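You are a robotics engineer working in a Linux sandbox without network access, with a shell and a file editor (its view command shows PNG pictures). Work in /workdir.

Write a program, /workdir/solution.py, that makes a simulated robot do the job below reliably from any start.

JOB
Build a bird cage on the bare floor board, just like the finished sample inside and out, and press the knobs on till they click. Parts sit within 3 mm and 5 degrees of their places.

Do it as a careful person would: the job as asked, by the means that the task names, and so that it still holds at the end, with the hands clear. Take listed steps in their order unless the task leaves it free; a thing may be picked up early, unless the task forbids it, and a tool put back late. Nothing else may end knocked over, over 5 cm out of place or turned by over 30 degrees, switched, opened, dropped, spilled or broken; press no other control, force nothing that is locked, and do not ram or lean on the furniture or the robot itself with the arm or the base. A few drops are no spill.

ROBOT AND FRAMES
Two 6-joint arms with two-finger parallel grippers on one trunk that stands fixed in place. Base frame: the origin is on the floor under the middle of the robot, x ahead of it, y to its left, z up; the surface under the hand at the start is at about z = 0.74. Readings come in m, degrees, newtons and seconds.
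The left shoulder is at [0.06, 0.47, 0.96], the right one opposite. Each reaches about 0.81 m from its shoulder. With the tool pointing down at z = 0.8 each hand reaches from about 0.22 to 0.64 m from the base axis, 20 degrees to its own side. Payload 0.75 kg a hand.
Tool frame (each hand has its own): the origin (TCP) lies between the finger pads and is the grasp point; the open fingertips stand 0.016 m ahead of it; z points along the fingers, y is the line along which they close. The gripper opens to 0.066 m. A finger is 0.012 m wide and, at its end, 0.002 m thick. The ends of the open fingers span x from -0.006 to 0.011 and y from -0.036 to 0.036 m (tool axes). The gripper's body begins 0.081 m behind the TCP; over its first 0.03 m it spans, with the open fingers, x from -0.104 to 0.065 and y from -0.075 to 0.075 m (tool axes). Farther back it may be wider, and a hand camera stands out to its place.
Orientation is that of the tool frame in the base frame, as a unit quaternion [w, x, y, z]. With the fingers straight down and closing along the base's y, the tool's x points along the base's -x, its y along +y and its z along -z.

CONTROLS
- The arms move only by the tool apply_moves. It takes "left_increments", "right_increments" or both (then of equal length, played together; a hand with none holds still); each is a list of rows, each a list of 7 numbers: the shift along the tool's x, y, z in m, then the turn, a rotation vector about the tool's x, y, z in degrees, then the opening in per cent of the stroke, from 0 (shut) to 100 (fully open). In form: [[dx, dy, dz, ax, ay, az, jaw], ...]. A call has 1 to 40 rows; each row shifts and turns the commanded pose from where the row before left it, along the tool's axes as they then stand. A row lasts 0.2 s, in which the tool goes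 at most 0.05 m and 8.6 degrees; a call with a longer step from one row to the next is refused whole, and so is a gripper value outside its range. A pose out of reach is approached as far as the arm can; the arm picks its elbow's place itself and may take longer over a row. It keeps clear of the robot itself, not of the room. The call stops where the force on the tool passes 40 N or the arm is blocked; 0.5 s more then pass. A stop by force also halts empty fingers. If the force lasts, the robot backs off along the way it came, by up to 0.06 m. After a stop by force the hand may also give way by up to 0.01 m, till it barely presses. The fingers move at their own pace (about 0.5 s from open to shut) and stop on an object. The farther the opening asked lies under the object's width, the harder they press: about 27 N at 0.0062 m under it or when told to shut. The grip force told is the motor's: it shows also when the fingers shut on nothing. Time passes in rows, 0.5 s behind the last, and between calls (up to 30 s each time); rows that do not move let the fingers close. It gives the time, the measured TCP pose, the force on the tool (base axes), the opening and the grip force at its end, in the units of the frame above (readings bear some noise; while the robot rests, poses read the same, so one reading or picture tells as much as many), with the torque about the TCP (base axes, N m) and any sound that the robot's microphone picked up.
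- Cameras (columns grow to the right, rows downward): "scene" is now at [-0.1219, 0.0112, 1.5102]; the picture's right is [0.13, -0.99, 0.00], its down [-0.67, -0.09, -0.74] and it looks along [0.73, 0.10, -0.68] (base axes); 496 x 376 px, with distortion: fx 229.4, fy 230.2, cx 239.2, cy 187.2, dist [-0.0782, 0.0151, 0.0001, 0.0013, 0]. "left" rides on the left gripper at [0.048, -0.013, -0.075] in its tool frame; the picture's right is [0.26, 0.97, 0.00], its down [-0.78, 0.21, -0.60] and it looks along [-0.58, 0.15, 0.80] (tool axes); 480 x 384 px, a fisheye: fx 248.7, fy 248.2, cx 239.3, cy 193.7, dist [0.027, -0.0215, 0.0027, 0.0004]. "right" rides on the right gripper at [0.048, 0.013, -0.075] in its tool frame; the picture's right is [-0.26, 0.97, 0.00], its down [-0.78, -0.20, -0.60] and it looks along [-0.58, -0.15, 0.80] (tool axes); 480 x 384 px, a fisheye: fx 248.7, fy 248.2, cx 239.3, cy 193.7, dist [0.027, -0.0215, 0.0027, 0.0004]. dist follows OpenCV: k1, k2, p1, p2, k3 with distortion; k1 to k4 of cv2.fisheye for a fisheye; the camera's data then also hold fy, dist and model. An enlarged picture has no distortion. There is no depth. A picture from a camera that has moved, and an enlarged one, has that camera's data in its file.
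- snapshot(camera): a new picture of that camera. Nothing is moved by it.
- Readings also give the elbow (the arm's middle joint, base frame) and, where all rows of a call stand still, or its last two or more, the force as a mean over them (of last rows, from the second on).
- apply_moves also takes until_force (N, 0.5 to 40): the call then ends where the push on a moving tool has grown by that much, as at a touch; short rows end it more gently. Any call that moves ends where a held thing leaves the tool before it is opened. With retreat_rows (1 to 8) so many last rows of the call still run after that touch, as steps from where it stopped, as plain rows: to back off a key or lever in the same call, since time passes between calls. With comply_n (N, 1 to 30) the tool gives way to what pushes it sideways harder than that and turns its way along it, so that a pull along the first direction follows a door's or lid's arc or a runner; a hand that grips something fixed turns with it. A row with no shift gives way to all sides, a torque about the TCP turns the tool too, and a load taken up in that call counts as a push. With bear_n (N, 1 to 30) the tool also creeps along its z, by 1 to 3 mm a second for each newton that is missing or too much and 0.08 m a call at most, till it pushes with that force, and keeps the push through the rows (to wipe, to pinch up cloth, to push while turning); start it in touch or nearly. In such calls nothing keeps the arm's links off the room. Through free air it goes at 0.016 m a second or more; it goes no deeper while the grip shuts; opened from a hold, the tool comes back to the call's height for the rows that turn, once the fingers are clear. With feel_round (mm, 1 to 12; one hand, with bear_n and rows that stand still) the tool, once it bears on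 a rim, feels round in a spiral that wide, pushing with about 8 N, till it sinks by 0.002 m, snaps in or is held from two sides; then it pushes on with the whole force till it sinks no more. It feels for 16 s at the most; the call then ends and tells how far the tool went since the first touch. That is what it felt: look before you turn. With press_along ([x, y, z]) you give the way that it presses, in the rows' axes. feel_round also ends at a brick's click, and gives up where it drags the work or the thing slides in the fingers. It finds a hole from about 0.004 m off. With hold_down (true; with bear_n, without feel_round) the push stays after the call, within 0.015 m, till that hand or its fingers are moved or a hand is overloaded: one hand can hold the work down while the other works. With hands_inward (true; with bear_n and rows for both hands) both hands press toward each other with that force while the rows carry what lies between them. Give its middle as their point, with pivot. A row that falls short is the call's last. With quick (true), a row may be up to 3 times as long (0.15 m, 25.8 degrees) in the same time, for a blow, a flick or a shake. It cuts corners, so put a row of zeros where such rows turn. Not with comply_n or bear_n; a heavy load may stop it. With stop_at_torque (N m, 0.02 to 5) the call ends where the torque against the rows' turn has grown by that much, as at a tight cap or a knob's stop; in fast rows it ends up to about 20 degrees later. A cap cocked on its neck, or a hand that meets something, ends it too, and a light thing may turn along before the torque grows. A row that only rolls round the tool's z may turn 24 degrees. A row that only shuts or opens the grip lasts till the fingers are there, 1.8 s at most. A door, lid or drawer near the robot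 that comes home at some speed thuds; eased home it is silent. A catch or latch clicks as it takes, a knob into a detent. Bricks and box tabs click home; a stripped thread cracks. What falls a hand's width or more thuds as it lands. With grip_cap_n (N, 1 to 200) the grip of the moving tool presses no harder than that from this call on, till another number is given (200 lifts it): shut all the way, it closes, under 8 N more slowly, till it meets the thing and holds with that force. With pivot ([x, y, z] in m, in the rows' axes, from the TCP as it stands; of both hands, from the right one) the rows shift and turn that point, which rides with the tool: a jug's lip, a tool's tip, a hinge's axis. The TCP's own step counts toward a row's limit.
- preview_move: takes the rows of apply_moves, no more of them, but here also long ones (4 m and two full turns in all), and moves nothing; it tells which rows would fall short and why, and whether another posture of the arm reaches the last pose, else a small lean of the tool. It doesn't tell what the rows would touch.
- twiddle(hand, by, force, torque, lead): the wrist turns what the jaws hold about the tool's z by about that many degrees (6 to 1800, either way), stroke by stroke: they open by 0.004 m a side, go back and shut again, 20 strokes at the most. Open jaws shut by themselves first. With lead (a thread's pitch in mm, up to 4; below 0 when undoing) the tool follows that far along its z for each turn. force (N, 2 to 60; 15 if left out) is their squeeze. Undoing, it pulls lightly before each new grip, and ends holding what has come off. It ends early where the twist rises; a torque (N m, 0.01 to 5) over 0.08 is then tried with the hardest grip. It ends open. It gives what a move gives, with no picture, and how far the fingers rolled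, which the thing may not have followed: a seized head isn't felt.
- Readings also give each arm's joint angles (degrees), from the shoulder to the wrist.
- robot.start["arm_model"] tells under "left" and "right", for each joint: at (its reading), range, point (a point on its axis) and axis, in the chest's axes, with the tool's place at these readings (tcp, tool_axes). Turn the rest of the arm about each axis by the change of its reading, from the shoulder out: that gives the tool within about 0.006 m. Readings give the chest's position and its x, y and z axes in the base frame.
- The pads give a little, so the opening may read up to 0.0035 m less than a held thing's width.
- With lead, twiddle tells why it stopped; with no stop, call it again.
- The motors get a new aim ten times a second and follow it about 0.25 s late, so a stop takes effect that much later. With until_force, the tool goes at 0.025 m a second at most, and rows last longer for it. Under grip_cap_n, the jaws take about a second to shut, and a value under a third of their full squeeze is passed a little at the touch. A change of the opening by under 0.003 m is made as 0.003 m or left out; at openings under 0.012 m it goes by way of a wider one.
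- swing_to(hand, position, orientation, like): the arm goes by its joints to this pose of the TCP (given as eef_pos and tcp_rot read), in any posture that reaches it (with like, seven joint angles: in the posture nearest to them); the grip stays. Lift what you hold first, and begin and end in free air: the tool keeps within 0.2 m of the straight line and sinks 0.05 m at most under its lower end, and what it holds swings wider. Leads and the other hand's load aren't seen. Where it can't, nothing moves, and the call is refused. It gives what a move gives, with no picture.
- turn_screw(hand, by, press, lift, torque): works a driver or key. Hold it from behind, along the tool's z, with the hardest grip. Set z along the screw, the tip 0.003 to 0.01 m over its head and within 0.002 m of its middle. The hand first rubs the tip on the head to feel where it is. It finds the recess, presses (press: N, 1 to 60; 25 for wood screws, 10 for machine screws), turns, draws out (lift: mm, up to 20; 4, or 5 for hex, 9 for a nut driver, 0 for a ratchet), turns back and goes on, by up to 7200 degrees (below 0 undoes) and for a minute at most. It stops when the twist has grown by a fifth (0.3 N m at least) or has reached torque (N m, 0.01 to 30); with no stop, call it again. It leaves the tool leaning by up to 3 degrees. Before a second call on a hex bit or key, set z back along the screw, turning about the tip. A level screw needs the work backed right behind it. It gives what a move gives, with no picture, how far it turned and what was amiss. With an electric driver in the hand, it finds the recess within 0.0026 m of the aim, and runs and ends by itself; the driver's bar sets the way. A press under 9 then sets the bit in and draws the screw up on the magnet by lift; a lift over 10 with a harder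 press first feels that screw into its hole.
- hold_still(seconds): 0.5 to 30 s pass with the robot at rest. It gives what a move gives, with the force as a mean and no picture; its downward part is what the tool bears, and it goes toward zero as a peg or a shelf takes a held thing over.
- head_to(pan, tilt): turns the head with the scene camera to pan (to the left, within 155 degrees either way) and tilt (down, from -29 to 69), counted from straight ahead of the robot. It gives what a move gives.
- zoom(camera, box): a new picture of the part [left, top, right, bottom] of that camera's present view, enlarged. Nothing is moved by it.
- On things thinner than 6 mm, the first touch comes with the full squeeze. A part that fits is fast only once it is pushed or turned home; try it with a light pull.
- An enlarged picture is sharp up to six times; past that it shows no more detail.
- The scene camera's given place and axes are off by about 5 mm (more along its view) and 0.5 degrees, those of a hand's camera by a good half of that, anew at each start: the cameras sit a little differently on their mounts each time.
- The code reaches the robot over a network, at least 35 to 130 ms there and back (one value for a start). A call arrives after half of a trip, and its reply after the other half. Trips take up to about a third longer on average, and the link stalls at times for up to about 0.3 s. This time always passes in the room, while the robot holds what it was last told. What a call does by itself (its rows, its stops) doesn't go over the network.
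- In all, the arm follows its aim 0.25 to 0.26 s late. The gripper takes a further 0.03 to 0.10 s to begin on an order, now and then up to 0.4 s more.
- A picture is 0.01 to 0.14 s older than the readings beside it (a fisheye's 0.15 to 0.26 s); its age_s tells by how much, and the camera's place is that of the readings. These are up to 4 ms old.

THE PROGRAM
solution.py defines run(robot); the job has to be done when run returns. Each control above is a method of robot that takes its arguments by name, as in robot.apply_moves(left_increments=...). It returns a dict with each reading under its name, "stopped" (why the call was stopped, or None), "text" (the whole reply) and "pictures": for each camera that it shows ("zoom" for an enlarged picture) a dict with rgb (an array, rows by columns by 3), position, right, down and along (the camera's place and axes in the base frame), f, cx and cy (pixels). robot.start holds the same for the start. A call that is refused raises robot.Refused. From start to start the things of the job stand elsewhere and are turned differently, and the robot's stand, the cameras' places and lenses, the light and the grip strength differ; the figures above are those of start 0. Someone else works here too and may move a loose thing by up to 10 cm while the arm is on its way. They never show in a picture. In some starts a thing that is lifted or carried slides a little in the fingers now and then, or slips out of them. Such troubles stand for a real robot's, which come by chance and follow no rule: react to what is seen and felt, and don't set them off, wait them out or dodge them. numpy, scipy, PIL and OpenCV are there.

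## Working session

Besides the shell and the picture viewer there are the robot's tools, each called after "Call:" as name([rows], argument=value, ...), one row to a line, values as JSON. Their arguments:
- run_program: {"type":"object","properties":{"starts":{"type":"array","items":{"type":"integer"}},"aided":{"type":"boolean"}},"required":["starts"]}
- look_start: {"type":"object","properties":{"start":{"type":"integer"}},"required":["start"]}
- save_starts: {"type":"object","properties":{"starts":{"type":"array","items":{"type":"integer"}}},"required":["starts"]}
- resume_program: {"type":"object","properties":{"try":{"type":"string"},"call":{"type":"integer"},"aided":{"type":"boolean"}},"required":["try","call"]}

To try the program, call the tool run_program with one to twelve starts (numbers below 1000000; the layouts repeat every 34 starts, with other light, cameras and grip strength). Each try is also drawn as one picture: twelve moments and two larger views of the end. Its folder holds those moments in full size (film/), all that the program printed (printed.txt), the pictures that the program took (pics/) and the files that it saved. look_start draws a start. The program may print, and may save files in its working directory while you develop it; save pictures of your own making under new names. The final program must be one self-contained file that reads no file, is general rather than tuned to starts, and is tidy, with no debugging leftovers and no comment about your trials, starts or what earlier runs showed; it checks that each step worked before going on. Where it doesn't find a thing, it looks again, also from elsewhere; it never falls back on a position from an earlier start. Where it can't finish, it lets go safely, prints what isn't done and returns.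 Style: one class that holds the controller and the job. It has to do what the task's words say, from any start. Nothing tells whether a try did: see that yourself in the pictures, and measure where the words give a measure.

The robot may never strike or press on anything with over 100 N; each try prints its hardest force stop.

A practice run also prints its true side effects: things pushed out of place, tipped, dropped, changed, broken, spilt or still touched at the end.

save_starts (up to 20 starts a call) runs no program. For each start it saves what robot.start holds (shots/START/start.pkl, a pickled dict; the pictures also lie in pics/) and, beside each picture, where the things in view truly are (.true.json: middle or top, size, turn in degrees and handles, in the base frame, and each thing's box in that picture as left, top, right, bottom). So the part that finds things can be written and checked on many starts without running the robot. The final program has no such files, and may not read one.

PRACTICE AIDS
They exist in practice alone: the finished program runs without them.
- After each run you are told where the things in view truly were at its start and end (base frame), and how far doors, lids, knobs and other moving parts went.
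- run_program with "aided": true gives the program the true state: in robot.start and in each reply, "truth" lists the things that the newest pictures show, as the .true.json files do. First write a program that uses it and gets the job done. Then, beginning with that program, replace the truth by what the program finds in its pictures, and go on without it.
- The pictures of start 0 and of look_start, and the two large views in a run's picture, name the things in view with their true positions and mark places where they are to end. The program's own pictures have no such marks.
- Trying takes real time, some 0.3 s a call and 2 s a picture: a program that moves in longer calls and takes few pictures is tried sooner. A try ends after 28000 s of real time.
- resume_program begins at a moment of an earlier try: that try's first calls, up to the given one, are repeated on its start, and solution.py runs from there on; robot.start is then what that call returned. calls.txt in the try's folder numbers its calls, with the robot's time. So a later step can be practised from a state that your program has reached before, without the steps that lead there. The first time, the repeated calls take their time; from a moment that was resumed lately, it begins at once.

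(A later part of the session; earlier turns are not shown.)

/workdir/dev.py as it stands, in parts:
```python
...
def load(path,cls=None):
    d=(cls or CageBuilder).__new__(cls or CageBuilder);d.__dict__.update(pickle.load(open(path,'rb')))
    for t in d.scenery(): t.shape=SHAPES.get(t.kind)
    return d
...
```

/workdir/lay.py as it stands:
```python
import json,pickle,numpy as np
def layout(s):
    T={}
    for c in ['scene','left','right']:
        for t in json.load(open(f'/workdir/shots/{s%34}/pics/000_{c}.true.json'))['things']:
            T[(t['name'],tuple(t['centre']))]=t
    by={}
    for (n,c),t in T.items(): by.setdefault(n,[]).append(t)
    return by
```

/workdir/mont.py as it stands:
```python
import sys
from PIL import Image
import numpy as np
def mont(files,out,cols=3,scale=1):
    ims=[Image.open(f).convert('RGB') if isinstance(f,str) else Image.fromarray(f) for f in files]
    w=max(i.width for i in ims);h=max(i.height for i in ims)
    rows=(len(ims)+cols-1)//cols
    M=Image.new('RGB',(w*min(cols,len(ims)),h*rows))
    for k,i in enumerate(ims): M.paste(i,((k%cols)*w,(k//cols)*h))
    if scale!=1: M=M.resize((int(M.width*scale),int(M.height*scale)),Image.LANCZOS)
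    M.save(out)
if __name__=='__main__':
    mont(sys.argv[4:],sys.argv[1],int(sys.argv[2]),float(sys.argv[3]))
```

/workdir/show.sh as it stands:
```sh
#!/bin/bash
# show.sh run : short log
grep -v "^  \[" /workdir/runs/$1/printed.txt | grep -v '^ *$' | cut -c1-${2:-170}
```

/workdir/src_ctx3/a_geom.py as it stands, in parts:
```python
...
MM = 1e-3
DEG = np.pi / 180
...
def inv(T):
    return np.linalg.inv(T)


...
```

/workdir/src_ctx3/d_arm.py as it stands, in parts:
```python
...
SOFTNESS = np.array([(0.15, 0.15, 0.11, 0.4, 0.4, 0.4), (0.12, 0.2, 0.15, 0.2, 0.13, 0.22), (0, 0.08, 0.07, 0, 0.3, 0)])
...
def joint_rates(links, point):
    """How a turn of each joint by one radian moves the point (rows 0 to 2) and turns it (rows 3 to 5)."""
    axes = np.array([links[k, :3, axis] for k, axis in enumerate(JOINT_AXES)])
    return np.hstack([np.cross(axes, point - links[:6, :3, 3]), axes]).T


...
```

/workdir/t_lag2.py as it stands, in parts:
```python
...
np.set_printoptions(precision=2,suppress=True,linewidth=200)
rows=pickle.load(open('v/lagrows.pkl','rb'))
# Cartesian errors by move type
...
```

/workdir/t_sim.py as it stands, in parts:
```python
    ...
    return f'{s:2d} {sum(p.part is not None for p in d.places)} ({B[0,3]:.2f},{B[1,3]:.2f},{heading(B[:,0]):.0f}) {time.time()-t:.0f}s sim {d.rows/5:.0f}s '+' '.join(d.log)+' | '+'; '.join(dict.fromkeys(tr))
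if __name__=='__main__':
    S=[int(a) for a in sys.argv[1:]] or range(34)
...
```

View /workdir/m.png

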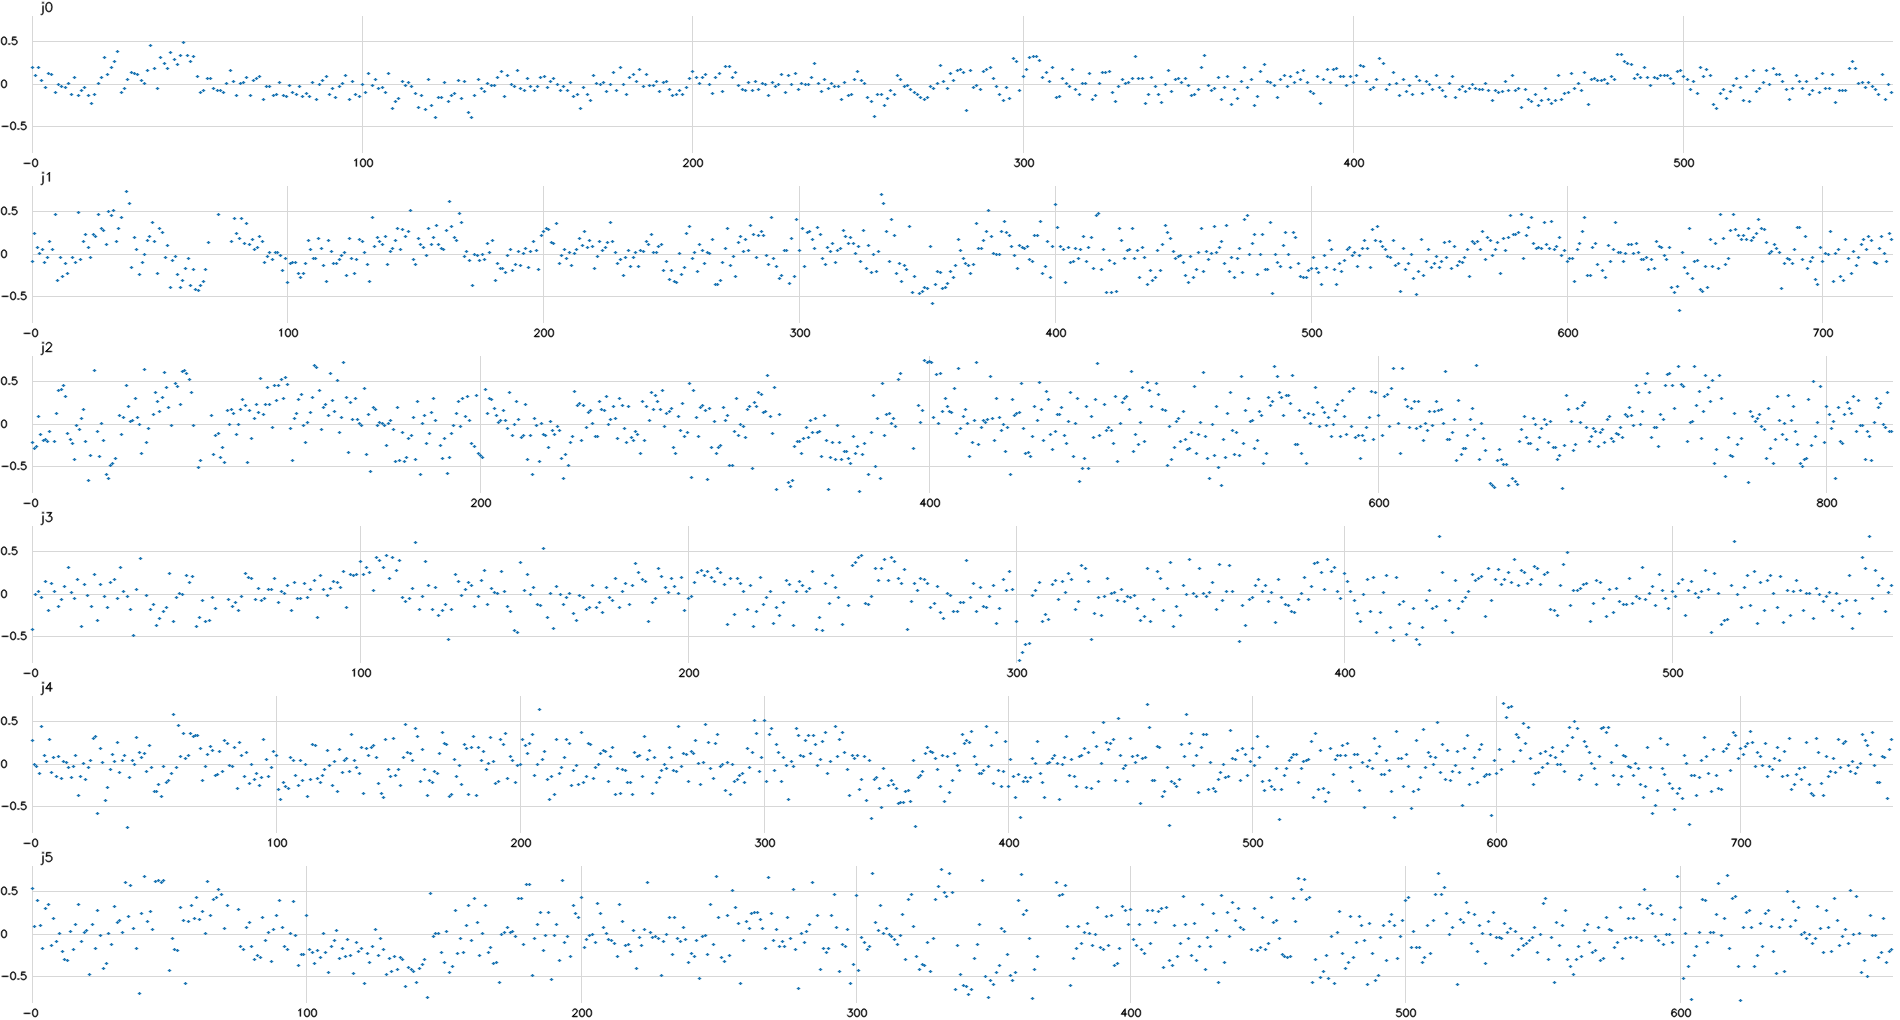

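```bash
cd /workdir && cat > t_lag3.py <<'P'
import pickle,numpy as np,sys
from dev import *
np.set_printoptions(precision=2,suppress=True,linewidth=200)
rows=pickle.load(open('v/lagrows.pkl','rb'))
U=np.repeat([MM,DEG],3)
for r in rows:
    r['J']=joint_rates(r['L'],r['L'][6,:3,3])*DEG/U[:,None]   # mm,deg per deg
def evaluate(space='base',qp=.15,qr=.03,rho=1.,qj=0.,rp=.5,rr=.13,rj=.05,moved=.1,p0=(.003,.03,.06),q=2e-5,pc=(.5,.1),touch=False,gate=3,rho_j=1,qf=0,far=0):
    E=[];S=[]
    for run in range(6):
      for arm in (0,1):
        x=np.r_[np.tile([0,1,1.],6),np.zeros(6)]; P=np.diag(np.r_[np.tile(p0,6),np.repeat(pc,3)**2])
        for r in [r for r in rows if r['run']==run and r['arm']==arm]:
            Ji=np.linalg.solve(r['J'].T@r['J']+np.eye(6)*1e-3,r['J'].T)
            d=np.sign(r['last']); H=np.zeros((6,24))
            for k in range(6): H[k,3*k:3*k+3]=1,SOFTNESS[0,k]*r['tau'][k],-d[k]*(SOFTNESS[1,k]+SOFTNESS[2,k]*abs(r['tau'][k]))
            H[:,18:]=Ji if space=='base' else Ji@np.kron(np.eye(2),r['L'][6,:3,:3])
            F=np.r_[np.tile([rho_j,1,1],6),np.ones(6)*rho]; x=F*x; P=F[:,None]*P*F
            g=1+far*min(np.abs(r['j1']-r['j0']).max()/30,1)
            P=P+np.diag(np.r_[np.tile([q+g*qj**2,q,q+g*qf**2],6),g*np.repeat([qp,qr],3)**2])
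            m=(np.abs(r['j1']-r['j0'])>moved)&(np.abs(r['last'])>moved/2)
            if r['tau'][1]<3 and 0: continue
            v=r['j1']-r['c1']-H@x
            if r['tau'][1]>3 and r['n']<=20 and not r['touch']:
                E.append(np.where(m,v,np.nan))
                if m.sum()>=5: S.append(r['J']@np.where(m,v,0))
            if r['touch'] and not touch: continue
            if m.any():
                R=Ji@np.diag(np.repeat([rp,rr],3)**2)@Ji.T+np.eye(6)*rj**2
                Hm=H[m]; Sm=Hm@P@Hm.T+R[np.ix_(m,m)]; K=P@Hm.T@np.linalg.inv(Sm)
                chi=np.sqrt(v[m]@np.linalg.solve(Sm,v[m])/m.sum()); w=min(1,gate/ (2*chi))
                x=x+w*K@v[m]; P=P-w*K@Hm@P
    E=np.array(E);S=np.array(S)
    return 1.25*np.nanmean(np.minimum(np.abs(E),1),0),1.25*np.mean(np.minimum(np.abs(S),4),0),len(S)
if __name__=='__main__':
  print('none',*evaluate(qp=0,qr=0,pc=(0,0),rp=0,rr=0,rj=.13,moved=.3))
  print('none full R',*evaluate(qp=0,qr=0,pc=(0,0)))
  for sp in ('base','tool'):
    for s in (.5,1,2,3): print(sp,s,*evaluate(sp,.15*s,.03*s))
  for qj in (.01,.02,.04,.08): print('joint',qj,*evaluate(qp=0,qr=0,pc=(0,0),qj=qj))
  for rho in (.95,.8): print('rho',rho,*evaluate(qp=.3,qr=.06,rho=rho))
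  print('touch',*evaluate(touch=True))
  print('qf',*evaluate(qf=.04))
  print('far',*evaluate(qp=.1,qr=.02,far=10))
P
python3 t_lag3.py
```

```text
none [0.14 0.21 0.32 0.22 0.25 0.3 ] [1.   0.9  1.09 0.19 0.18 0.18] 303
none full R [0.12 0.22 0.34 0.22 0.27 0.29] [0.9  0.82 1.08 0.2  0.2  0.16] 428
base 0.5 [0.1  0.18 0.28 0.19 0.23 0.23] [0.79 0.76 1.01 0.18 0.19 0.15] 428
base 1 [0.1  0.18 0.27 0.19 0.24 0.24] [0.79 0.76 1.   0.18 0.19 0.16] 428
base 2 [0.11 0.19 0.29 0.2  0.25 0.25] [0.8  0.78 1.01 0.19 0.2  0.16] 428
base 3 [0.11 0.2  0.3  0.21 0.26 0.26] [0.82 0.81 1.03 0.19 0.2  0.17] 428
tool 0.5 [0.12 0.2  0.31 0.2  0.25 0.27] [0.87 0.81 1.05 0.19 0.2  0.16] 428
tool 1 [0.12 0.2  0.3  0.2  0.25 0.26] [0.86 0.81 1.04 0.19 0.2  0.16] 428
tool 2 [0.12 0.2  0.3  0.21 0.26 0.27] [0.87 0.83 1.04 0.2  0.2  0.16] 428
tool 3 [0.12 0.2  0.31 0.22 0.27 0.27] [0.89 0.83 1.05 0.2  0.21 0.17] 428
joint 0.01 [0.11 0.21 0.33 0.21 0.26 0.28] [0.86 0.78 1.07 0.2  0.2  0.16] 428
joint 0.02 [0.11 0.2  0.32 0.21 0.26 0.28] [0.85 0.78 1.06 0.2  0.2  0.16] 428
joint 0.04 [0.11 0.2  0.31 0.21 0.26 0.28] [0.87 0.81 1.09 0.2  0.2  0.17] 428
joint 0.08 [0.12 0.2  0.31 0.22 0.26 0.27] [0.94 0.88 1.14 0.21 0.21 0.18] 428
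rho 0.95 [0.1  0.18 0.28 0.19 0.25 0.24] [0.8  0.77 0.99 0.19 0.19 0.16] 428
rho 0.8 [0.11 0.19 0.3  0.2  0.25 0.26] [0.83 0.76 1.01 0.19 0.19 0.16] 428
touch [0.1  0.17 0.28 0.19 0.24 0.23] [0.77 0.75 1.   0.18 0.19 0.16] 428
qf [0.1  0.19 0.28 0.19 0.24 0.24] [0.81 0.78 1.12 0.19 0.2  0.16] 428
far [0.11 0.18 0.28 0.19 0.24 0.24] [0.8  0.77 1.   0.18 0.19 0.16] 428
```

```bash
cd /workdir && cat src/c_vision.py; cat dev.py
```

```text
# ---------------------------------------------------------------- fitting shapes to pictures

# Each stuff's hue as (log red/green, log blue/green): over-exposed, pale and deep, and the leeway round these.
HUES = {GREEN: ([(-0.10, -0.12), (-0.17, -0.19), (-0.25, -0.27)], 0.045),
        BROWN: ([(0.17, -0.27), (0.27, -0.17), (0.66, -0.68)], 0.07),
        PALE: ([(-0.02, -0.25), (0.17, -0.40), (0.22, -0.65)], 0.07),
        RED: ([(0.35, -0.11), (0.72, -0.14), (1.08, -0.28)], 0.10),
        TEAL: ([(-0.25, -0.06), (-0.45, -0.09), (-0.70, -0.10)], 0.07),
        DARK: ([(-0.04, -0.10), (-0.04, -0.10), (-0.04, 0.04)], 0.09)}
TABLE_HUE = np.array([-0.20, -0.22])


def hue_distances():
    """A table of how many leeways each hue lies from each stuff, for plain and for over-exposed pixels."""
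    grid = np.stack(np.meshgrid(*[np.arange(-128, 128) / 80] * 2, indexing="ij"), -1)
    table = np.zeros((2, 256, 256, 8), np.float32)
    for stuff, (corners, leeway) in HUES.items():
        washed, plain = [np.linalg.norm(grid[:, :, None] - np.linspace(a, b, 16), axis=-1).min(-1) / leeway
                         for a, b in zip(corners, corners[1:])]
        table[0, ..., stuff], table[1, ..., stuff] = plain, np.minimum(plain, washed)
    return table


HUE_DISTANCES = hue_distances()


def lens_pose(lens):
    axes = Rotation.from_matrix(np.array([lens["right"], lens["down"], lens["along"]], float).T)
    return pose(lens["position"], axes.as_matrix())


def project(lens, points):
    """Pixels of points that are given in the camera's frame."""
    x, y, z = np.atleast_2d(points).T
    k = lens.get("dist")
    if lens.get("model") == "fisheye":
        r = np.hypot(x, y) + 1e-12
        t = np.arctan2(r, z)
        gain = t * (1 + k[0] * t ** 2 + k[1] * t ** 4 + k[2] * t ** 6 + k[3] * t ** 8) / r
        x, y = x * gain, y * gain
    else:
        x, y = x / np.maximum(z, 1e-3), y / np.maximum(z, 1e-3)
        if lens.get("model") == "radial":
            r = x * x + y * y
            gain = 1 + k[0] * r + k[1] * r * r
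            x, y = (x * gain + 2 * k[2] * x * y + k[3] * (r + 2 * x * x),
                    y * gain + k[2] * (r + 2 * y * y) + 2 * k[3] * x * y)
    return np.stack([lens["f"] * x + lens["cx"], lens.get("fy", lens["f"]) * y + lens["cy"]], 1)


def sight_lines(view, uv):
    """The rays through pixels, in the base frame."""
    lens = view.lens
    matrix = np.array([[lens["f"], 0, lens["cx"]], [0, lens.get("fy", lens["f"]), lens["cy"]], [0, 0, 1]])
    undo = cv2.fisheye.undistortPoints if lens.get("model") == "fisheye" else cv2.undistortPoints
    plain = undo(np.asarray(uv, float).reshape(-1, 1, 2), matrix, np.array(lens.get("dist", np.zeros(4)), float))
    return unit(np.c_[plain.reshape(-1, 2), np.ones(len(plain))]) @ world(view.camera)[:3, :3].T


def pixels(view, points):
    return project(view.lens, apply(inv(world(view.camera)), np.atleast_2d(points)))


def hues(colours):
    logs = np.log(colours + 4.0)
    return logs[..., [0, 2]] - logs[..., 1:2]


def likeness(colours, tint):
    """How well each colour goes with each stuff, from 0 to 1, along a new last axis."""
    level = colours.max(-1)
    index = np.clip(np.rint((hues(colours) - tint) * 80) + 128, 0, 255).astype(int)
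    far = HUE_DISTANCES[(level > 235).astype(int), index[..., 0], index[..., 1]] / (0.9 + 12 / (level[..., None] + 8))
    like = 1 / (1 + np.square(far * far / 4))
    like[..., DARK] *= level < 150
    return like


def colour_cast(view):
    """How the table's hue in a picture differs from the usual one; None if too little of it shows."""
    colours = cv2.blur(view.rgb, (5, 5))[2::6, 2::6]
    rows, columns = np.indices(colours.shape[:2]) * 6 + 2
    rays, eye = sight_lines(view, np.c_[columns.ravel(), rows.ravel()]), world(view.camera)[:3, 3]
    spots = eye + rays * ((TABLE_Z - eye[2]) / np.minimum(rays[:, 2:], -0.01))
    colours = colours.reshape(-1, 3)
    hue = hues(colours)
    table = (np.abs(spots[:, 0] - 0.55) < 0.25) & (np.abs(spots[:, 1]) < 0.5) & (np.abs(colours[:, 1] - 140) < 90)
    table &= (hue[:, 0] < -0.04) & (hue[:, 1] < -0.08) & (hue.sum(1) < -0.24) & (hue.sum(1) > -0.65)
    return np.median(hue[table], 0) - TABLE_HUE if table.sum() > 100 else None


def table_edge(view):
    """The table's front edge, as the line that gives x from y."""
    xs, ys = np.arange(0.17, 0.6, 0.003), np.arange(-0.36, 0.4, 0.008)
    spots = np.array([(x, y, TABLE_Z - 0.025) for y in ys for x in xs])
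    uv = pixels(view, spots).reshape(len(ys), len(xs), 2).astype(np.float32)
    green = likeness(cv2.remap(view.rgb, uv, None, cv2.INTER_LINEAR), view.camera.tint)[..., GREEN] > 0.4
    fronts = xs[ndimage.binary_opening(green, np.ones((3, 5))).argmax(1)]
    half = len(ys) // 2
    slope = np.median((fronts[-half:] - fronts[:half]) / (ys[-half:] - ys[:half]))
    return np.poly1d([slope, np.median(fronts - slope * ys)])


def cast(things, eye, rays):
    """What rays from the eye meet first: depth, stuff, tone, normal and the thing's number."""
    depth = np.where(rays[:, 2] < -0.05, (TABLE_Z - eye[2]) / np.minimum(rays[:, 2], -0.05), 9.0) + 0.02
    stuff, tone = np.full(len(rays), ANY), np.ones(len(rays))
    normal, owner = np.tile(UP, (len(rays), 1)), np.full(len(rays), -1)
    for number, thing in enumerate(things):
        T = world(thing)
        start, ways = (eye - T[:3, 3]) @ T[:3, :3], rays @ T[:3, :3]
        for part in thing.shape.pieces:
            towards = part.middle - start
            outside = towards @ towards - part.half @ part.half
            near = ways @ towards > (np.sqrt(outside) if outside > 0 else -9)
            near = np.flatnonzero(near & (owner == number) if part.cut else near)
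            if not len(near):
                continue
            slope = ways[near] @ part.planes[:, :3].T + 1e-15
            reach = -(part.planes[:, :3] @ start + part.planes[:, 3]) / slope
            ins, outs = np.where(slope < 0, reach, -np.inf), np.where(slope > 0, reach, np.inf)
            enter, leave = ins.max(1), outs.min(1)
            if part.cut:
                hit = (enter < depth[near] + 1e-6) & (depth[near] < leave)
                found, faces = leave[hit], -part.planes[outs[hit].argmin(1), :3]
            else:
                hit = (enter < leave) & (enter > 0) & (enter < depth[near])
                found, faces = enter[hit], part.planes[ins[hit].argmax(1), :3]
            hit = near[hit]
            depth[hit], normal[hit], owner[hit] = found, faces @ T[:3, :3].T, number
            stuff[hit], tone[hit] = part.stuff, part.tone
    return SimpleNamespace(depth=depth, stuff=stuff, tone=tone * (1 + 0.25 * normal[:, 2]), normal=normal, owner=owner)


def outline(view, thing, gap):
    """Points along a thing's edges that face the camera, some pixels apart, with the edges' directions."""
    T = world(thing)
    eye = apply(inv(T), world(view.camera)[:3, 3])
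    ends = []
    for part in thing.shape.pieces:
        a, b, first, second = part.edges.transpose(1, 0, 2)
        facing = [np.sum(n * (eye - a), 1) > 0 for n in (first, second)]
        sharp = (np.sum(first * second, 1) < 0.8) & (part.stuff != DARK)
        shows = sharp if part.cut else (facing[0] != facing[1]) | (sharp & facing[0])
        ends.append(part.edges[shows & (part.stuff != ROUGH), :2])
    a, b = np.concatenate(ends).transpose(1, 0, 2)
    ray = (a + b) / 2 - eye
    span = np.minimum(length(np.cross(b - a, ray)) / np.sum(ray * ray, 1) * view.lens["f"], 1500)
    total = np.cumsum(span)
    along = np.arange(gap / 2, span.sum(), gap)
    edge = np.searchsorted(total, along)
    part = (total[edge] - along) / span[edge]
    return apply(T, a[edge] + (b - a)[edge] * part[:, None]), unit(b - a)[edge] @ T[:3, :3].T


def in_picture(view, points, margin=4):
    eye = world(view.camera)
    uv = pixels(view, points)
    inside = np.all((uv > margin) & (uv < np.array(view.rgb.shape[1::-1]) - 1 - margin), 1)
    return inside & (unit(points - eye[:3, 3]) @ eye[:3, 2] > 0.5)


def edge_marks(view, things, targets, most=600):
    """The targets' edge points that ought to show in the picture, with the stuff on either side of each."""
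    eye = world(view.camera)[:3, 3]
    found = []
    for number, thing in enumerate(targets):
        points, ways = outline(view, thing, 3.0)
        keep = np.flatnonzero(in_picture(view, points)) if len(points) else np.zeros(0, int)
        keep = keep[::1 + len(keep) // most]
        found.append((points[keep], ways[keep], np.full(len(keep), number)))
    points, ways, target = map(np.concatenate, zip(*found))
    if not len(points):
        return None
    depth, across, uv = length(points - eye), unit(np.cross(points - eye, ways)), pixels(view, points)
    tangent = unit(pixels(view, points + 1e-5 * ways) - uv)
    normal = tangent[:, ::-1] * (1, -1)
    gain = np.sum((pixels(view, points + 1e-5 * across) - uv) * normal, 1) / 1e-5
    step = across / np.where(np.abs(gain) < 1, 1, gain)[:, None]
    beside = np.concatenate([points - 1.5 * step, points + 1.5 * step, points - 1e-5 * across, points + 1e-5 * across])
    hits = cast(things, eye, unit(beside - eye))
    left, right, inner, outer = [SimpleNamespace(**{key: value[k * len(points):(k + 1) * len(points)]
                                                    for key, value in vars(hits).items()}) for k in range(4)]
    seen = (np.abs(inner.depth - depth) < 0.0015) | (np.abs(outer.depth - depth) < 0.0015)
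    seen &= np.minimum(inner.depth, outer.depth) > depth - 0.0015
    same, contrast = left.stuff == right.stuff, np.log(right.tone / left.tone)
    seen &= ~same | (np.sum(left.normal * right.normal, 1) < 0.8) | (np.abs(contrast) > 0.2) \
        | (np.abs(left.depth - right.depth) > 0.02)
    seen &= np.minimum(left.stuff, right.stuff) < DARK
    for side in (left, right):
        seen &= (side.stuff != ROUGH) | (side.depth > depth + 0.01)
    if not seen.any():
        return None
    sides = np.stack([left.stuff, right.stuff])[:, seen] % ROUGH
    sides[(sides == TEAL) & (sides[::-1] == BROWN)] = ANY  # the glossy cup mirrors the board
    return SimpleNamespace(view=view, points=points[seen], push=(across * gain[:, None])[seen], uv=uv[seen],
                           tangent=tangent[seen], normal=normal[seen], target=target[seen], contrast=contrast[seen],
                           sides=sides)


def find_edges(marks, reach):
    """Score each pixel within reach across each mark as the edge that the mark stands for."""
    view, rows = marks.view, np.arange(len(marks.uv))
    offsets = np.arange(-reach - 3, reach + 4)
    line = marks.uv[:, None] + offsets[:, None] * marks.normal[:, None]
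    profile = sum(cv2.remap(view.rgb, (line + k * marks.tangent[:, None]).astype(np.float32), None, cv2.INTER_LINEAR,
                            borderMode=cv2.BORDER_REPLICATE) for k in (-1.3, 0, 1.3)) / 3
    change = (profile[:, 2:] - profile[:, :-2]) / (profile[:, 2:] + profile[:, :-2] + 50).mean(2, keepdims=True)
    light = change.mean(2)
    strength = np.sqrt(light ** 2 + 3 * change.var(2))
    before, peak, after = strength[:, 1:-3], strength[:, 2:-2], strength[:, 3:-1]
    score = np.clip((peak - 0.012) / (peak + 0.03), 0, 1) * (peak >= before) * (peak > after)
    like, same = likeness(profile, view.camera.tint), (marks.sides[0] == marks.sides[1])[:, None]
    for own, rival, window in ((*marks.sides, slice(1, -5)), (*marks.sides[::-1], slice(5, -1))):
        unlike = 1 - np.where(rival == DARK, 0.5, 0.8)[:, None] * like[rows, :, rival] * ~same
        score *= np.where((own == ANY)[:, None], unlike, like[rows, :, own])[:, window]
    wrong_way = (light[:, 2:-2] * marks.contrast[:, None] < 0) & (np.abs(marks.contrast[:, None]) > 0.25)
    marks.score = score * np.where(same, np.where(wrong_way, 0.15, 0.6), 1.0)
    marks.place = offsets[3:-3] + 0.5 * (after - before) / np.maximum(2 * peak - after - before, 1e-6) * (score > 0)


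def sensitivity(belief, marks, targets):
    """Pixels that each mark moves across its edge for each of the belief's entries."""
    rates = np.hstack([marks.push, np.cross(marks.points, marks.push)])
    out, camera = np.zeros((len(rates), len(belief.cov))), leverage(belief, marks.view.camera)
    for number, thing in enumerate(targets):
        out[marks.target == number] = rates[marks.target == number] @ (leverage(belief, thing) - camera)
    return out


def best_guess(J, score, chance):
    """The step, within the deviations, that lays most marks on edges: a narrowing random search."""
    reach = score.shape[1] // 2
    pick = chance.permutation(len(J))[:350]
    J, score = J[pick], score[pick]
    size, axes = np.linalg.svd(J / np.sqrt(len(J)), full_matrices=False)[1:]
    axes, size = axes[size > 0.5][:9].T, size[size > 0.5][:9]
    if not len(size):
        return np.zeros(J.shape[1])
    moves, rows = (J @ axes).astype(np.float32), np.arange(len(J)) * (2 * reach + 3)
    tries, blur = 1.3 * chance.standard_normal((2500, len(size))), max(size.max() / 4, 1.0)
    tries[0] = 0
    while True:
        width = int(2 * blur)
        kernel = -0.5 * (np.arange(-width, width + 1)[None] / blur) ** 2
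        field = np.exp(ndimage.grey_dilation(np.log(score + 1e-4), structure=kernel, mode="constant", cval=-9))
        field = np.pad(field, ((0, 0), (1, 1))).ravel()
        at = np.clip(np.rint(tries.astype(np.float32) @ moves.T).astype(int) + reach + 1, 0, 2 * reach + 2)
        best = tries[np.argsort(0.002 * np.sum(tries ** 2, 1) - field[rows + at].mean(1))[:25]]
        if blur <= 0.8:
            return axes @ best[0]
        jitter = chance.standard_normal((1000, len(size))) * np.minimum(blur / size, 0.7)
        tries = np.vstack([best, np.tile(best, (40, 1)) + jitter * chance.uniform(0.2, 1, (1000, 1))])
        blur = max(blur * 0.65, 0.8)


def shares(marks, targets):
    """Weights that keep one target in one picture from counting for more than some dozens of marks."""
    group = np.concatenate([k * len(targets) + m.target for k, m in enumerate(marks)])
    return np.minimum(1, 40 / np.bincount(group)[group])


def fit(belief, views, things, targets):
    """Update the belief so that the targets' edges lie on those in the pictures; tell how well each one matches."""
    values, axes = np.linalg.eigh(belief.cov)
    root = (axes * np.sqrt(np.abs(values)))[:, values > 1e-13]
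    starts = remember(belief)[0]
    past, information = np.zeros(root.shape[1]), np.eye(root.shape[1])
    for stage, blurs in (("search", (1.5, 1.0)), ("wide", (2.5, 1.8, 1.2, 1.0)), ("close", (1.0, 0.8, 0.7, 0.7))):
        marks = [m for m in (edge_marks(view, things, targets) for view in views) if m]
        if not marks:
            break
        J = np.vstack([sensitivity(belief, m, targets) for m in marks]) @ root
        reach = {"wide": 7, "close": 4}.get(stage) or int(np.clip(3 * np.percentile(length(J), 85), 5, 90))
        for m in marks:
            find_edges(m, reach)
        score, place = np.vstack([m.score for m in marks]), np.vstack([m.place for m in marks])
        step = best_guess(J, score, np.random.default_rng(0)) if stage == "search" else np.zeros(len(past))
        share, rows = shares(marks, targets), np.arange(len(J))
        for blur in blurs:
            nearness = score * np.exp(-0.5 * ((place - (J @ step)[:, None]) / blur) ** 2)
            chosen = nearness.argmax(1)
            weight = nearness[rows, chosen] * share / blur ** 2
            information = J.T @ (J * weight[:, None]) + np.eye(len(past))
            step = np.linalg.solve(information, J.T @ (weight * place[rows, chosen]) - past)
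        past = past + step
        for (thing, start), twist in zip(starts, (root @ past).reshape(-1, 6)):
            thing.local = start @ pose(twist[:3], rot(twist[3:]))
    belief.cov = root @ np.linalg.solve(information, root.T)
    hits, target = np.zeros(0), np.zeros(0, int)
    if marks:
        hits = np.any((score > 0.1) & (np.abs(place - (J @ step)[:, None]) < 1.2), 1)
        target = np.concatenate([m.target for m in marks])
    return SimpleNamespace(match={t.name: hits[target == k].sum() / (np.sum(target == k) + 3) for k, t in enumerate(targets)},
                           count={t.name: np.sum(target == k) for k, t in enumerate(targets)},
                           overall=hits.sum() / (len(hits) + 10), strain=float(length(past)))


def fair_match(thing):
    """The share of a thing's edges that has to be found; the glossy cup and a knob in the fingers show few."""
    return {"cup": 0.24, "knob": 0.28}.get(thing.kind, 0.4)


def unexplained(view, things):
    """The picture's likeness to each stuff, but for what the known things and the robot cover."""
    rows, columns = np.indices(view.rgb[::3, ::3].shape[:2]) * 3 + 1
    rays = sight_lines(view, np.c_[columns.ravel(), rows.ravel()])
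    stuff = cast(things, world(view.camera)[:3, 3], rays).stuff.reshape(rows.shape)
    like = likeness(cv2.blur(view.rgb, (2, 2)), view.camera.tint)
    for kind in (BROWN, PALE, RED, TEAL):
        known = np.kron(ndimage.binary_dilation(stuff == kind), np.ones((3, 3), bool))
        like[..., kind] *= 1 - 0.8 * known[:like.shape[0], :like.shape[1]]
    return like


def likely_poses(view, like, group, rest, region, chance, count=4):
    """Poses on the table, the likeliest first, in which a group of things falls on pixels of its own colours.

    The group rides on its first thing, which rests in the given way; region holds the limits of x and y.
    """
    parts = [(part, rest @ inv(world(group[0])) @ world(thing)) for thing in group for part in thing.shape.pieces
             if not part.cut and part.stuff != ROUGH]
    areas = np.array([part.area for part, _ in parts])
    drawn = [parts[k] for k in chance.choice(len(parts), 160, p=areas / areas.sum())]
    points = np.array([apply(T, chance.dirichlet(np.full(len(part.points), 0.25)) @ part.points) for part, T in drawn])
    stuff = np.array([part.stuff for part, _ in drawn])
    main = np.bincount(stuff).argmax()
    rows, columns = np.nonzero(like[..., main] > 0.5)
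    if not len(rows):
        return []
    eye, size = world(view.camera), np.ptp(points, axis=0).max()
    pick, anchor = chance.integers(len(rows), size=20000), points[chance.choice(np.flatnonzero(stuff == main), 20000)]
    rays = sight_lines(view, np.c_[columns[pick], rows[pick]])
    spots = eye[:3, 3] + rays * (anchor[:, 2:] - eye[2, 3]) / np.minimum(rays[:, 2:], -0.01)
    turn = chance.uniform(-np.pi, np.pi, len(pick))
    place = spots[:, :2] @ (1, 1j) - np.exp(1j * turn) * (anchor[:, :2] @ (1, 1j))
    tries = np.c_[place.real, place.imag, turn]
    tries = tries[np.all((tries[:, :2] > region[0]) & (tries[:, :2] < region[1]), 1)][:4000]
    for blur in (0.05, 0.025, 0.012, 0.006):
        if not len(tries):
            return []
        level = tries[:, :1] + 1j * tries[:, 1:2] + np.exp(1j * tries[:, 2:]) * (points[:, :2] @ (1, 1j))
        uv = pixels(view, np.c_[level.real.ravel(), level.imag.ravel(), np.tile(points[:, 2], len(tries))])
        spread = max(blur * size * view.lens["f"] / np.median(length(spots - eye[:3, 3])), 0.5)
        field = np.pad(cv2.GaussianBlur(like, (0, 0), spread), ((1, 1), (1, 1), (0, 0)))
        u, v = np.clip(np.rint(uv + 1), 0, np.array(field.shape[1::-1]) - 1).astype(int).T
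        worth = field[v, u, np.tile(stuff, len(tries))].reshape(len(tries), -1).mean(1)
        best = []
        while len(best) < 3 * count and worth.max() > 0.15:
            best.append(tries[worth.argmax()])
            apart = tries - best[-1]
            worth[(length(apart[:, :2]) < 0.15 * size + 0.01) & (np.cos(apart[:, 2]) > (0.85 if size > 0.05 else -2))] = 0
        best = np.reshape(best, (-1, 3))
        jitter = chance.standard_normal((100 * len(best), 3)) * (size, size, 2) * 1.2 * blur
        tries = np.vstack([best, np.tile(best, (100, 1)) + jitter])
    return [flat(x, y, 0, turn / DEG) @ rest for x, y, turn in best[:count]]


import pickle,sys,time,glob,json
exec(''.join(open(f).read() for f in sorted(glob.glob('/workdir/src/[a-h]_*.py'))+['/workdir/src/z_dev.py']))
from lay import layout
from mont import mont
_src=open('/workdir/dev_old.py').read()
exec(_src[_src.index('def cam_T'):_src.index('def draw(')]);exec(_src[_src.index('def pics('):])
class Refused(Exception): pass
def offline(s,cls=None):
    return (cls or CageBuilder)(SimpleNamespace(start=pickle.load(open(f'/workdir/shots/{s}/start.pkl','rb')),Refused=Refused))
def load(path,cls=None):
    d=(cls or CageBuilder).__new__(cls or CageBuilder);d.__dict__.update(pickle.load(open(path,'rb')))
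    for t in d.scenery(): t.shape=SHAPES.get(t.kind)
    return d
def draw_boxes(im,view,things,scale,col=(255,255,0)):
    for T,h in zip(*boxes_of(things)):
        C=np.array(list(itertools.product(*zip(-h,h))))
        for i in range(8):
            for j in(1,2,4):
                if not i&j:
                    X=apply(T,np.linspace(C[i],C[i|j],8));k=in_picture(view,X,-200)
                    if k.all(): cv2.polylines(im,[(((pixels(view,X)+.5)*scale-.5)*16).astype(np.int32)],False,col,1,cv2.LINE_AA,4)
    return im
def saved(run,k):
    "k-th picture from the end of a run, as lens"
    f=sorted(glob.glob(f'/workdir/runs/{run}/pics/*.png'))[k] if isinstance(k,int) else glob.glob(f'/workdir/runs/{run}/pics/{k}*.png')[0]
    l=json.load(open(f[:-3]+'json'));l['rgb']=cv2.imread(f)[...,::-1].copy();return l
```

```bash
cd /workdir && for s in 37 38 39 41; do echo "#### $s"; grep -B4 -A2 -E "^the " runs/021_start$s/printed.txt | cut -c1-215 | head -42; done
```

```text
#### 37
   jaws @50 0 -> 19.8
  [34@58] best_of scene+left knob 1 n=8 worth 0.59 at [350.32 547.32 750.5 ] 89 0.6s
== @61 t=126 aside knob 3 left cost 4.1 tilt 0 to [651.76 521.51 750.5 ]
  [35@65] best_of scene+left knob 3 n=8 worth 0.90 at [305.75 176.26 750.5 ] 32 0.5s
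the knob 3 has moved
== @69 t=141 aside knob 3 left cost 3.9 tilt 14 to [660.18 543.06 750.5 ]
  [36@73] best_of scene+left knob 3 n=8 worth 0.86 at [305.7  176.12 750.5 ] 37 0.5s
--
   press 28 [ 1.31 -2.9  -2.25] [-0.6, -1.7, 18.5]
  [154@699] match scene+left+right ok knob 4:0.84/247 board:0.73/172 perch 1/postR:0.77/57 all 0.63 strain 2.6 moved [ 0.03 -0.21  1.02] [-0.05 -0.19 -0.  ] 0.7s
== @702 t=1024 aside knob 2 left cost 3.9 tilt 14 to [402.02 514.6  750.5 ]
  [155@707] best_of scene+left knob 2 n=8 worth 0.79 at [327.23 241.83 750.5 ] 38 0.6s
the knob 2 has moved
== @711 t=1046 fit knob 2 left cost 3.0 tilt 30 to [486.22  32.58 918.  ]
  [156@715] best_of scene+left knob 2 n=8 worth 0.85 at [327.22 241.86 750.5 ] 29 0.6s
#### 38
   jaws @88 0 -> 26.0
  [39@95] best_of scene+left knob 2 n=8 worth 0.81 at [378.86 493.06 750.5 ] 63 0.6s
== @98 t=195 aside knob 1 left cost 4.1 tilt 14 to [366.42 374.56 750.5 ]
  [40@101] best_of left knob 1 n=8 worth 0.92 at [599.32 218.79 750.5 ] 26 0.4s
the knob 1 has moved
== @105 t=215 aside knob 1 left cost 3.9 tilt 14 to [383.64 380.51 750.5 ]
  [41@108] best_of left knob 1 n=8 worth 0.92 at [598.69 218.5  750.5 ] 27 0.4s
--
  [84@368] match scene+left+right ok short wall 2/wallR:0.75/972 board:0.88/281 perch 1/postR:0.94/291 all 0.83 strain 2.8 moved [-0.63 -0.21  1.23] [ 0.04  0.26 -0.04] 0.4s
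  [85@376] match scene+left+right+scene+left+right BAD short wall 2/wallR:0.87/1588 board:0.90/699 perch 1/postR:0.84/458 all 0.84 strain 7.6 moved [0. 0. 0.] [0. 0. 0.] 0.7s
  [86@376] match scene+left+right+scene+left+right BAD short wall 2/wallR:0.85/1587 board:0.89/702 perch 1/postR:0.84/457 all 0.84 strain 7.0 moved [0. 0. 0.] [0. 0. 0.] 0.9s
  [87@376] match scene+left+right+scene+left+right BAD short wall 2/wallR:0.85/1582 board:0.90/700 perch 1/postR:0.83/457 all 0.84 strain 7.0 moved [0. 0. 0.] [0. 0. 0.] 1.0s
the short wall 2 of the wall rack isn't seen in the fingers
== @381 t=588 fit short wall 2/wallR left cost 0.0 tilt 4 to [314.07 101.1  760.  ]
  [88@386] match scene+left+right ok short wall 2/wallR:0.86/864 board:0.92/307 perch 1/postR:0.94/232 all 0.84 strain 3.0 moved [0.11 0.11 0.56] [-0.   -0.18 -0.09] 0.4s
--
  [98@436] best_of scene post 3/postR n=9 worth 0.90 at [531.53  37.57 840.5 ] 2 0.3s
   leans [ 0.35 -0.1   0.27  0.18 -0.58 -0.17 -0.11 -0.17]
== @436 t=636 fit door wall 3/wallR left cost 0.9 tilt 40 to [423.6   35.33 760.  ]
  [99@440] match scene+left ok door wall 3/wallR:0.81/786 wallR:0.84/519 short wall 1/wallR:0.94/264 all 0.84 strain 1.7 moved [ 0.2   0.09 -0.01] [-0.01  0.04  0.01] 0.2s
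the fingers don't get round the door wall 3 of the wall rack
  [100@451] match scene ok board:0.94/247 perch 1/postR:0.94/111 post 2/postR:0.93/160 all 0.92 strain 0.8 moved [-0.02  0.    0.  ] [-0.   -0.   -0.03] 0.2s
  [101@452] best_of scene post 2/postR n=9 worth 0.81 at [528.86 173.47 840.48] 2 0.4s
--
   corners [ 1.41  0.67 -6.82  2.41  0.2   1.01]
  [122@555] match scene+left+right+scene+right ok short wall 1/wallR:0.84/1065 board:0.83/408 perch 1/postR:0.00/0 all 0.78 strain 4.2 moved [ 0.37  0.24 -0.15] [ 0.11 -0.14  0.04] 0.6s
   corners [  1.97   0.4  -21.26   1.73  -0.28 -12.03]
  [123@562] match scene+left+right BAD short wall 1/wallR:0.37/467 board:0.66/337 perch 1/postR:0.84/151 all 0.37 strain 3.1 moved [0. 0. 0.] [0. 0. 0.] 0.4s
the short wall 1 of the wall rack isn't where it was
  [124@568] match scene ok board:0.84/239 perch 1/postR:0.93/110 post 2/postR:0.27/142 all 0.57 strain 1.2 moved [0.06 0.03 0.  ] [-0.   -0.    0.12] 0.2s
  [125@569] best_of scene post 2/postR n=9 worth 0.83 at [529.   181.62 839.95] 2 0.3s
#### 39
== @751 t=1000 aside knob 3 right cost 7.8 tilt 42 to [ 553.19 -336.9   750.5 ]
  [161@755] best_of right knob 3 n=8 worth 0.77 at [643.39 -99.22 750.5 ] -47 0.4s
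   jaws @757 0 -> 28.2
  [162@763] best_of right knob 3 n=8 worth 0.00 at [ 545.42 -347.59  750.5 ] -124 0.4s
the knob 3 isn't where it was
  [163@768] best_of scene knob 3 n=32 worth 0.43 at [ 539.4  -341.56  750.5 ] -161 0.7s
  [164@769] match scene ok knob 3:0.92/34 all 0.77 strain 1.4 moved [ 2.91 -4.33 -0.  ] [-0.   -0.   -8.16] 0.0s
#### 41
   jaws @87 38 -> 28.3
  [36@94] best_of scene+left board n=9 worth 0.91 at [423.43  96.24 750.  ] 1 0.9s
== @97 t=192 aside knob 4 left cost 4.4 tilt 0 to [511.73 548.51 750.5 ]
  [37@101] best_of scene+left knob 4 n=8 worth 0.82 at [337.3  229.87 750.5 ] 4 0.5s
the knob 4 has moved
== @105 t=205 aside knob 4 left cost 4.2 tilt 0 to [530.38 534.16 750.5 ]
  [38@109] best_of scene+left knob 4 n=8 worth 0.89 at [337.28 230.05 750.5 ] 4 0.5s
--
  [40@126] match scene+left ok cup:0.76/447 all 0.75 strain 1.4 moved [-0.1  -0.24  0.  ] [ 0.   -0.   -0.19] 0.1s
   jaws @131 0 -> 37.0
  TEXT 133 heard: thud
  STOP 133 apply_moves stopped in row 10 (left hand): the held thing left the tool; the commanded pose is now the measured one
the cup has slipped out of the fingers
  [41@142] best_of scene cup n=0 worth 0.00 at [473.77 105.66 789.02] 91 0.0s
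  [42@142] best_of scene cup n=4 worth 0.00 at [473.77 105.66 789.02] 91 0.1s
--
  [116@452] match scene+left+right ok short wall 2/wallR:0.84/887 board:0.97/400 perch 1/postR:0.92/221 all 0.86 strain 2.3 moved [1.24 0.46 0.72] [ 0.17 -0.56  0.05] 0.4s
  [117@460] match scene+left+right+scene+left+right BAD short wall 2/wallR:0.81/1833 board:0.95/838 perch 1/postR:0.85/634 all 0.83 strain 8.1 moved [0. 0. 0.] [0. 0. 0.] 0.7s
  [118@460] match scene+left+right+scene+left+right BAD short wall 2/wallR:0.87/1828 board:0.92/837 perch 1/postR:0.86/636 all 0.85 strain 7.8 moved [0. 0. 0.] [0. 0. 0.] 0.9s
  [119@460] match scene+left+right+scene+left+right BAD short wall 2/wallR:0.72/1794 board:0.95/840 perch 1/postR:0.82/667 all 0.80 strain 7.6 moved [0. 0. 0.] [0. 0. 0.] 1.1s
the short wall 2 of the wall rack isn't seen in the fingers
== @465 t=741 fit short wall 2/wallR left cost 0.0 tilt 4 to [314.74 102.91 760.  ]
  [120@470] match scene+left+right ok short wall 2/wallR:0.86/1083 board:0.93/343 perch 1/postR:0.92/218 all 0.86 strain 1.7 moved [-0.62 -0.25  0.1 ] [-0.11  0.18 -0.01] 0.4s
  [121@478] match scene+left+right+scene+left+right BAD short wall 2/wallR:0.89/1583 board:0.94/847 perch 1/postR:0.78/733 all 0.85 strain 8.9 moved [0. 0. 0.] [0. 0. 0.] 0.7s
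  [122@478] match scene+left+right+scene+left+right BAD short wall 2/wallR:0.92/1590 board:0.93/847 perch 1/postR:0.79/733 all 0.86 strain 8.1 moved [0. 0. 0.] [0. 0. 0.] 0.8s
  [123@478] match scene+left+right+scene+left+right BAD short wall 2/wallR:0.76/1591 board:0.94/848 perch 1/postR:0.76/754 all 0.81 strain 8.0 moved [0. 0. 0.] [0. 0. 0.] 1.1s
the short wall 2 of the wall rack isn't seen in the fingers
END 6 clicked 0 fails 8 cpu 92
 
```

```bash
cd /workdir && for s in 37 38 39; do echo "#### $s"; ./show.sh 021_start$s 150 | sed -n '/fit roof/,$p' ; done; grep -h -o "strain [0-9.]*" runs/021*/printed.txt | awk '{print int($2)}' | sort -n | uniq -c
```

```text
#### 37
== @560 t=795 fit roof right cost 1.1 tilt 45 to [384.09 109.59 918.  ]
   jaws @566 0 -> 21.8
   plug off -6.0 [-0.62 -0.22 17.82] [-0.02  0.09 -0.01] tool [-0.5  -0.16  0.83]
== @592 t=838 fit knob 1 left cost 2.5 tilt 20 to [497.35 168.58 918.  ]
   jaws @599 0 -> 19.2
   plug off -7.7 [-1.32 -0.05  8.29] [0.14 0.06 0.27] tool [ 0.04  0.92 -0.7 ]
   press 14 [ 1.07 -0.59  1.46] [5.9, -0.1, 11.4]
   press 21 [-0.93 -0.09  1.54] [-2.9, 0.4, 12.6]
  TEXT 621 heard: snap
   press 28 [ 1.76 -1.27  0.46] [-9.7, 3.0, 19.9]
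== @630 t=901 fit knob 3 left cost 2.7 tilt 30 to [281.81 185.76 918.  ]
   jaws @638 0 -> 19.2
   plug off -7.4 [-0.45  0.86  8.52] [-0.08  0.17 -0.1 ] tool [-0.41  0.25 -0.45]
   press 14 [ 0.74 -1.25  1.48] [-1.5, 0.9, 14.8]
   press 21 [0.29 0.78 1.43] [0.9, -1.5, 13.8]
  TEXT 657 heard: snap
   press 28 [ 0.68 -2.7   0.49] [-1.3, -5.6, 19.0]
== @666 t=957 fit knob 4 left cost 3.5 tilt 0 to [270.72  50.4  918.  ]
   jaws @673 0 -> 19.8
   plug off -7.6 [ 0.08 -0.92  8.32] [-0.4  -0.04  0.33] tool [ 0.67 -0.41 -0.69]
   press 14 [ 0.11 -1.1   1.81] [-1.4, 11.6, 13.6]
   press 21 [-0.65  0.72  1.95] [1.4, 0.5, 13.6]
  TEXT 693 heard: snap
   press 28 [ 1.31 -2.9  -2.25] [-0.6, -1.7, 18.5]
== @702 t=1024 aside knob 2 left cost 3.9 tilt 14 to [402.02 514.6  750.5 ]
the knob 2 has moved
== @711 t=1046 fit knob 2 left cost 3.0 tilt 30 to [486.22  32.58 918.  ]
   jaws @719 0 -> 19.2
   plug off -6.7 [ 0.32 -0.46  9.23] [-0.12 -0.37  0.33] tool [ 0.16 -0.19  0.18]
   press 14 [ 0.53 -0.35  1.77] [-3.3, 3.6, 9.5]
   press 21 [0.06 0.25 1.54] [-1.4, 2.5, 14.2]
   press 28 [ 0.34 -0.49  1.52] [7.4, -14.5, 15.7]
  TEXT 738 heard: snap
   press 34 [-0.21  0.16  0.88] [7.1, -14.6, 18.4]
END 15 clicked 4 fails 2 cpu 144
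#### 38
== @704 t=983 fit roof right cost 1.1 tilt 45 to [422.16 103.11 918.  ]
   jaws @712 0 -> 22.3
   plug off -6.8 [ 0.66  0.72 15.66] [-0.64  0.27  0.06] tool [-0.57 -1.32 -1.38]
== @738 t=1026 fit knob 4 left cost 2.6 tilt 20 to [312.78 168.91 918.  ]
   jaws @747 0 -> 20.1
   plug off -8.7 [-1.32  0.63  7.22] [-0.54 -0.14  0.08] tool [-1.36  0.01 -1.79]
   press 14 [-0.09 -0.72  1.26] [-0.4, 0.6, 14.1]
  TEXT 765 heard: snap
   press 21 [ 0.21 -0.53 -2.19] [-0.3, -3.1, 15.5]
== @773 t=1081 fit knob 2 left cost 2.7 tilt 40 to [532.05  38.02 918.  ]
   jaws @783 0 -> 19.5
   plug off -7.6 [0.07 1.27 8.31] [-0.02 -0.26  0.2 ] tool [-0.3   1.01 -0.69]
   press 14 [ 0.54 -0.38  1.53] [2.7, -4.3, 11.5]
   press 21 [0.01 0.62 1.33] [-1.6, 0.2, 13.1]
  TEXT 801 heard: snap
   press 28 [ 0.46  0.2  -4.79] [2.5, -5.0, 20.7]
== @809 t=1139 fit knob 1 left cost 2.7 tilt 20 to [528.82 172.55 918.  ]
   jaws @819 0 -> 19.5
   plug off -6.9 [-1.05 -0.93  8.65] [ 0.7  -1.53 -0.82] tool [-0.61  1.43 -0.55]
   press 14 [-0.02 -0.19  1.71] [5.3, 0.1, 10.4]
   press 21 [ 1.   -0.48  1.54] [0.2, 0.0, 14.7]
  TEXT 841 heard: snap
   press 28 [-1.06  3.4  -2.41] [2.5, -0.6, 15.3]
== @850 t=1202 fit knob 3 left cost 2.8 tilt 10 to [315.66  33.07 918.  ]
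   jaws @857 0 -> 19.8
   plug off -7.6 [-0.38  0.55  8.22] [-0.52 -0.54  0.1 ] tool [-0.66  0.4  -0.84]
   press 14 [ 0.09 -0.07  1.67] [0.1, -0.3, 11.0]
   press 21 [ 0.35  0.21 -2.12] [0.8, -1.9, 13.4]
   press 28 [-1.31  3.99 -2.04] [2.7, -8.5, 6.9]
   press 34 [ 1.02 -0.94 -2.14] [0.3, -8.2, 11.9]
END 15 clicked 3 fails 4 cpu 158
#### 39
== @610 t=803 fit roof right cost 0.1 tilt 15 to [381.91 -25.67 918.  ]
   jaws @618 0 -> 21.0
   plug off -7.2 [-1.17  1.03 15.97] [0.13 0.28 0.06] tool [-0.91 -0.64 -1.04]
== @644 t=845 fit knob 2 left cost 2.5 tilt 20 to [346.84  97.12 918.  ]
   jaws @652 0 -> 19.6
   plug off -6.0 [-0.95 -0.07  9.95] [0.07 0.21 0.22] tool [0.4  0.52 0.97]
   press 14 [ 2.17 -1.51  1.62] [-0.8, 1.9, 13.0]
  TEXT 672 heard: snap
   press 21 [-0.61 -0.25  0.51] [-4.3, 0.2, 14.6]
== @681 t=894 fit knob 4 right cost 2.6 tilt 20 to [ 286.39 -110.6   918.  ]
   jaws @689 0 -> 19.6
   plug off -6.4 [-0.45 -1.53  9.57] [-0.06 -0.24  0.17] tool [-0.63 -0.98  0.56]
   press 14 [0.41 0.48 1.81] [-0.8, 4.1, 11.7]
   press 21 [0.45 0.3  1.39] [-0.7, -1.5, 14.8]
  TEXT 707 heard: snap
   press 28 [ 0.66  0.7  -0.69] [0.5, 4.2, 19.0]
== @715 t=952 fit knob 1 left cost 2.6 tilt 20 to [477.99  59.56 918.  ]
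   jaws @721 0 -> 19.6
   plug off -6.6 [-0.31 -0.44  9.13] [-0.2  -1.18  0.17] tool [-0.4   0.71 -0.02]
   press 14 [ 0.94 -0.54  1.81] [6.1, -2.0, 10.0]
   press 21 [0.03 0.09 1.55] [-7.1, 2.0, 13.1]
  TEXT 742 heard: snap
   press 28 [ 0.03 -0.52  0.15] [5.2, -1.8, 22.6]
== @751 t=1000 aside knob 3 right cost 7.8 tilt 42 to [ 553.19 -336.9   750.5 ]
   jaws @757 0 -> 28.2
the knob 3 isn't where it was
== @769 t=1035 fit knob 3 right cost 2.8 tilt 20 to [ 416.95 -148.05  918.  ]
   jaws @776 0 -> 19.3
   plug off -6.6 [-0.68  1.68  9.4 ] [ 0.19 -0.06  0.24] tool [-0.49 -1.18  0.39]
   press 14 [0.36 0.42 1.7 ] [3.1, 1.0, 11.5]
   press 21 [0.02 0.18 1.51] [10.2, 4.0, 15.0]
  TEXT 797 heard: snap
   press 28 [1.66 1.6  0.5 ] [-4.6, -3.0, 20.9]
END 15 clicked 4 fails 1 cpu 142
    117 0
    194 1
    151 2
    124 3
     48 4
     13 5
      2 6
      5 7
      4 8
```

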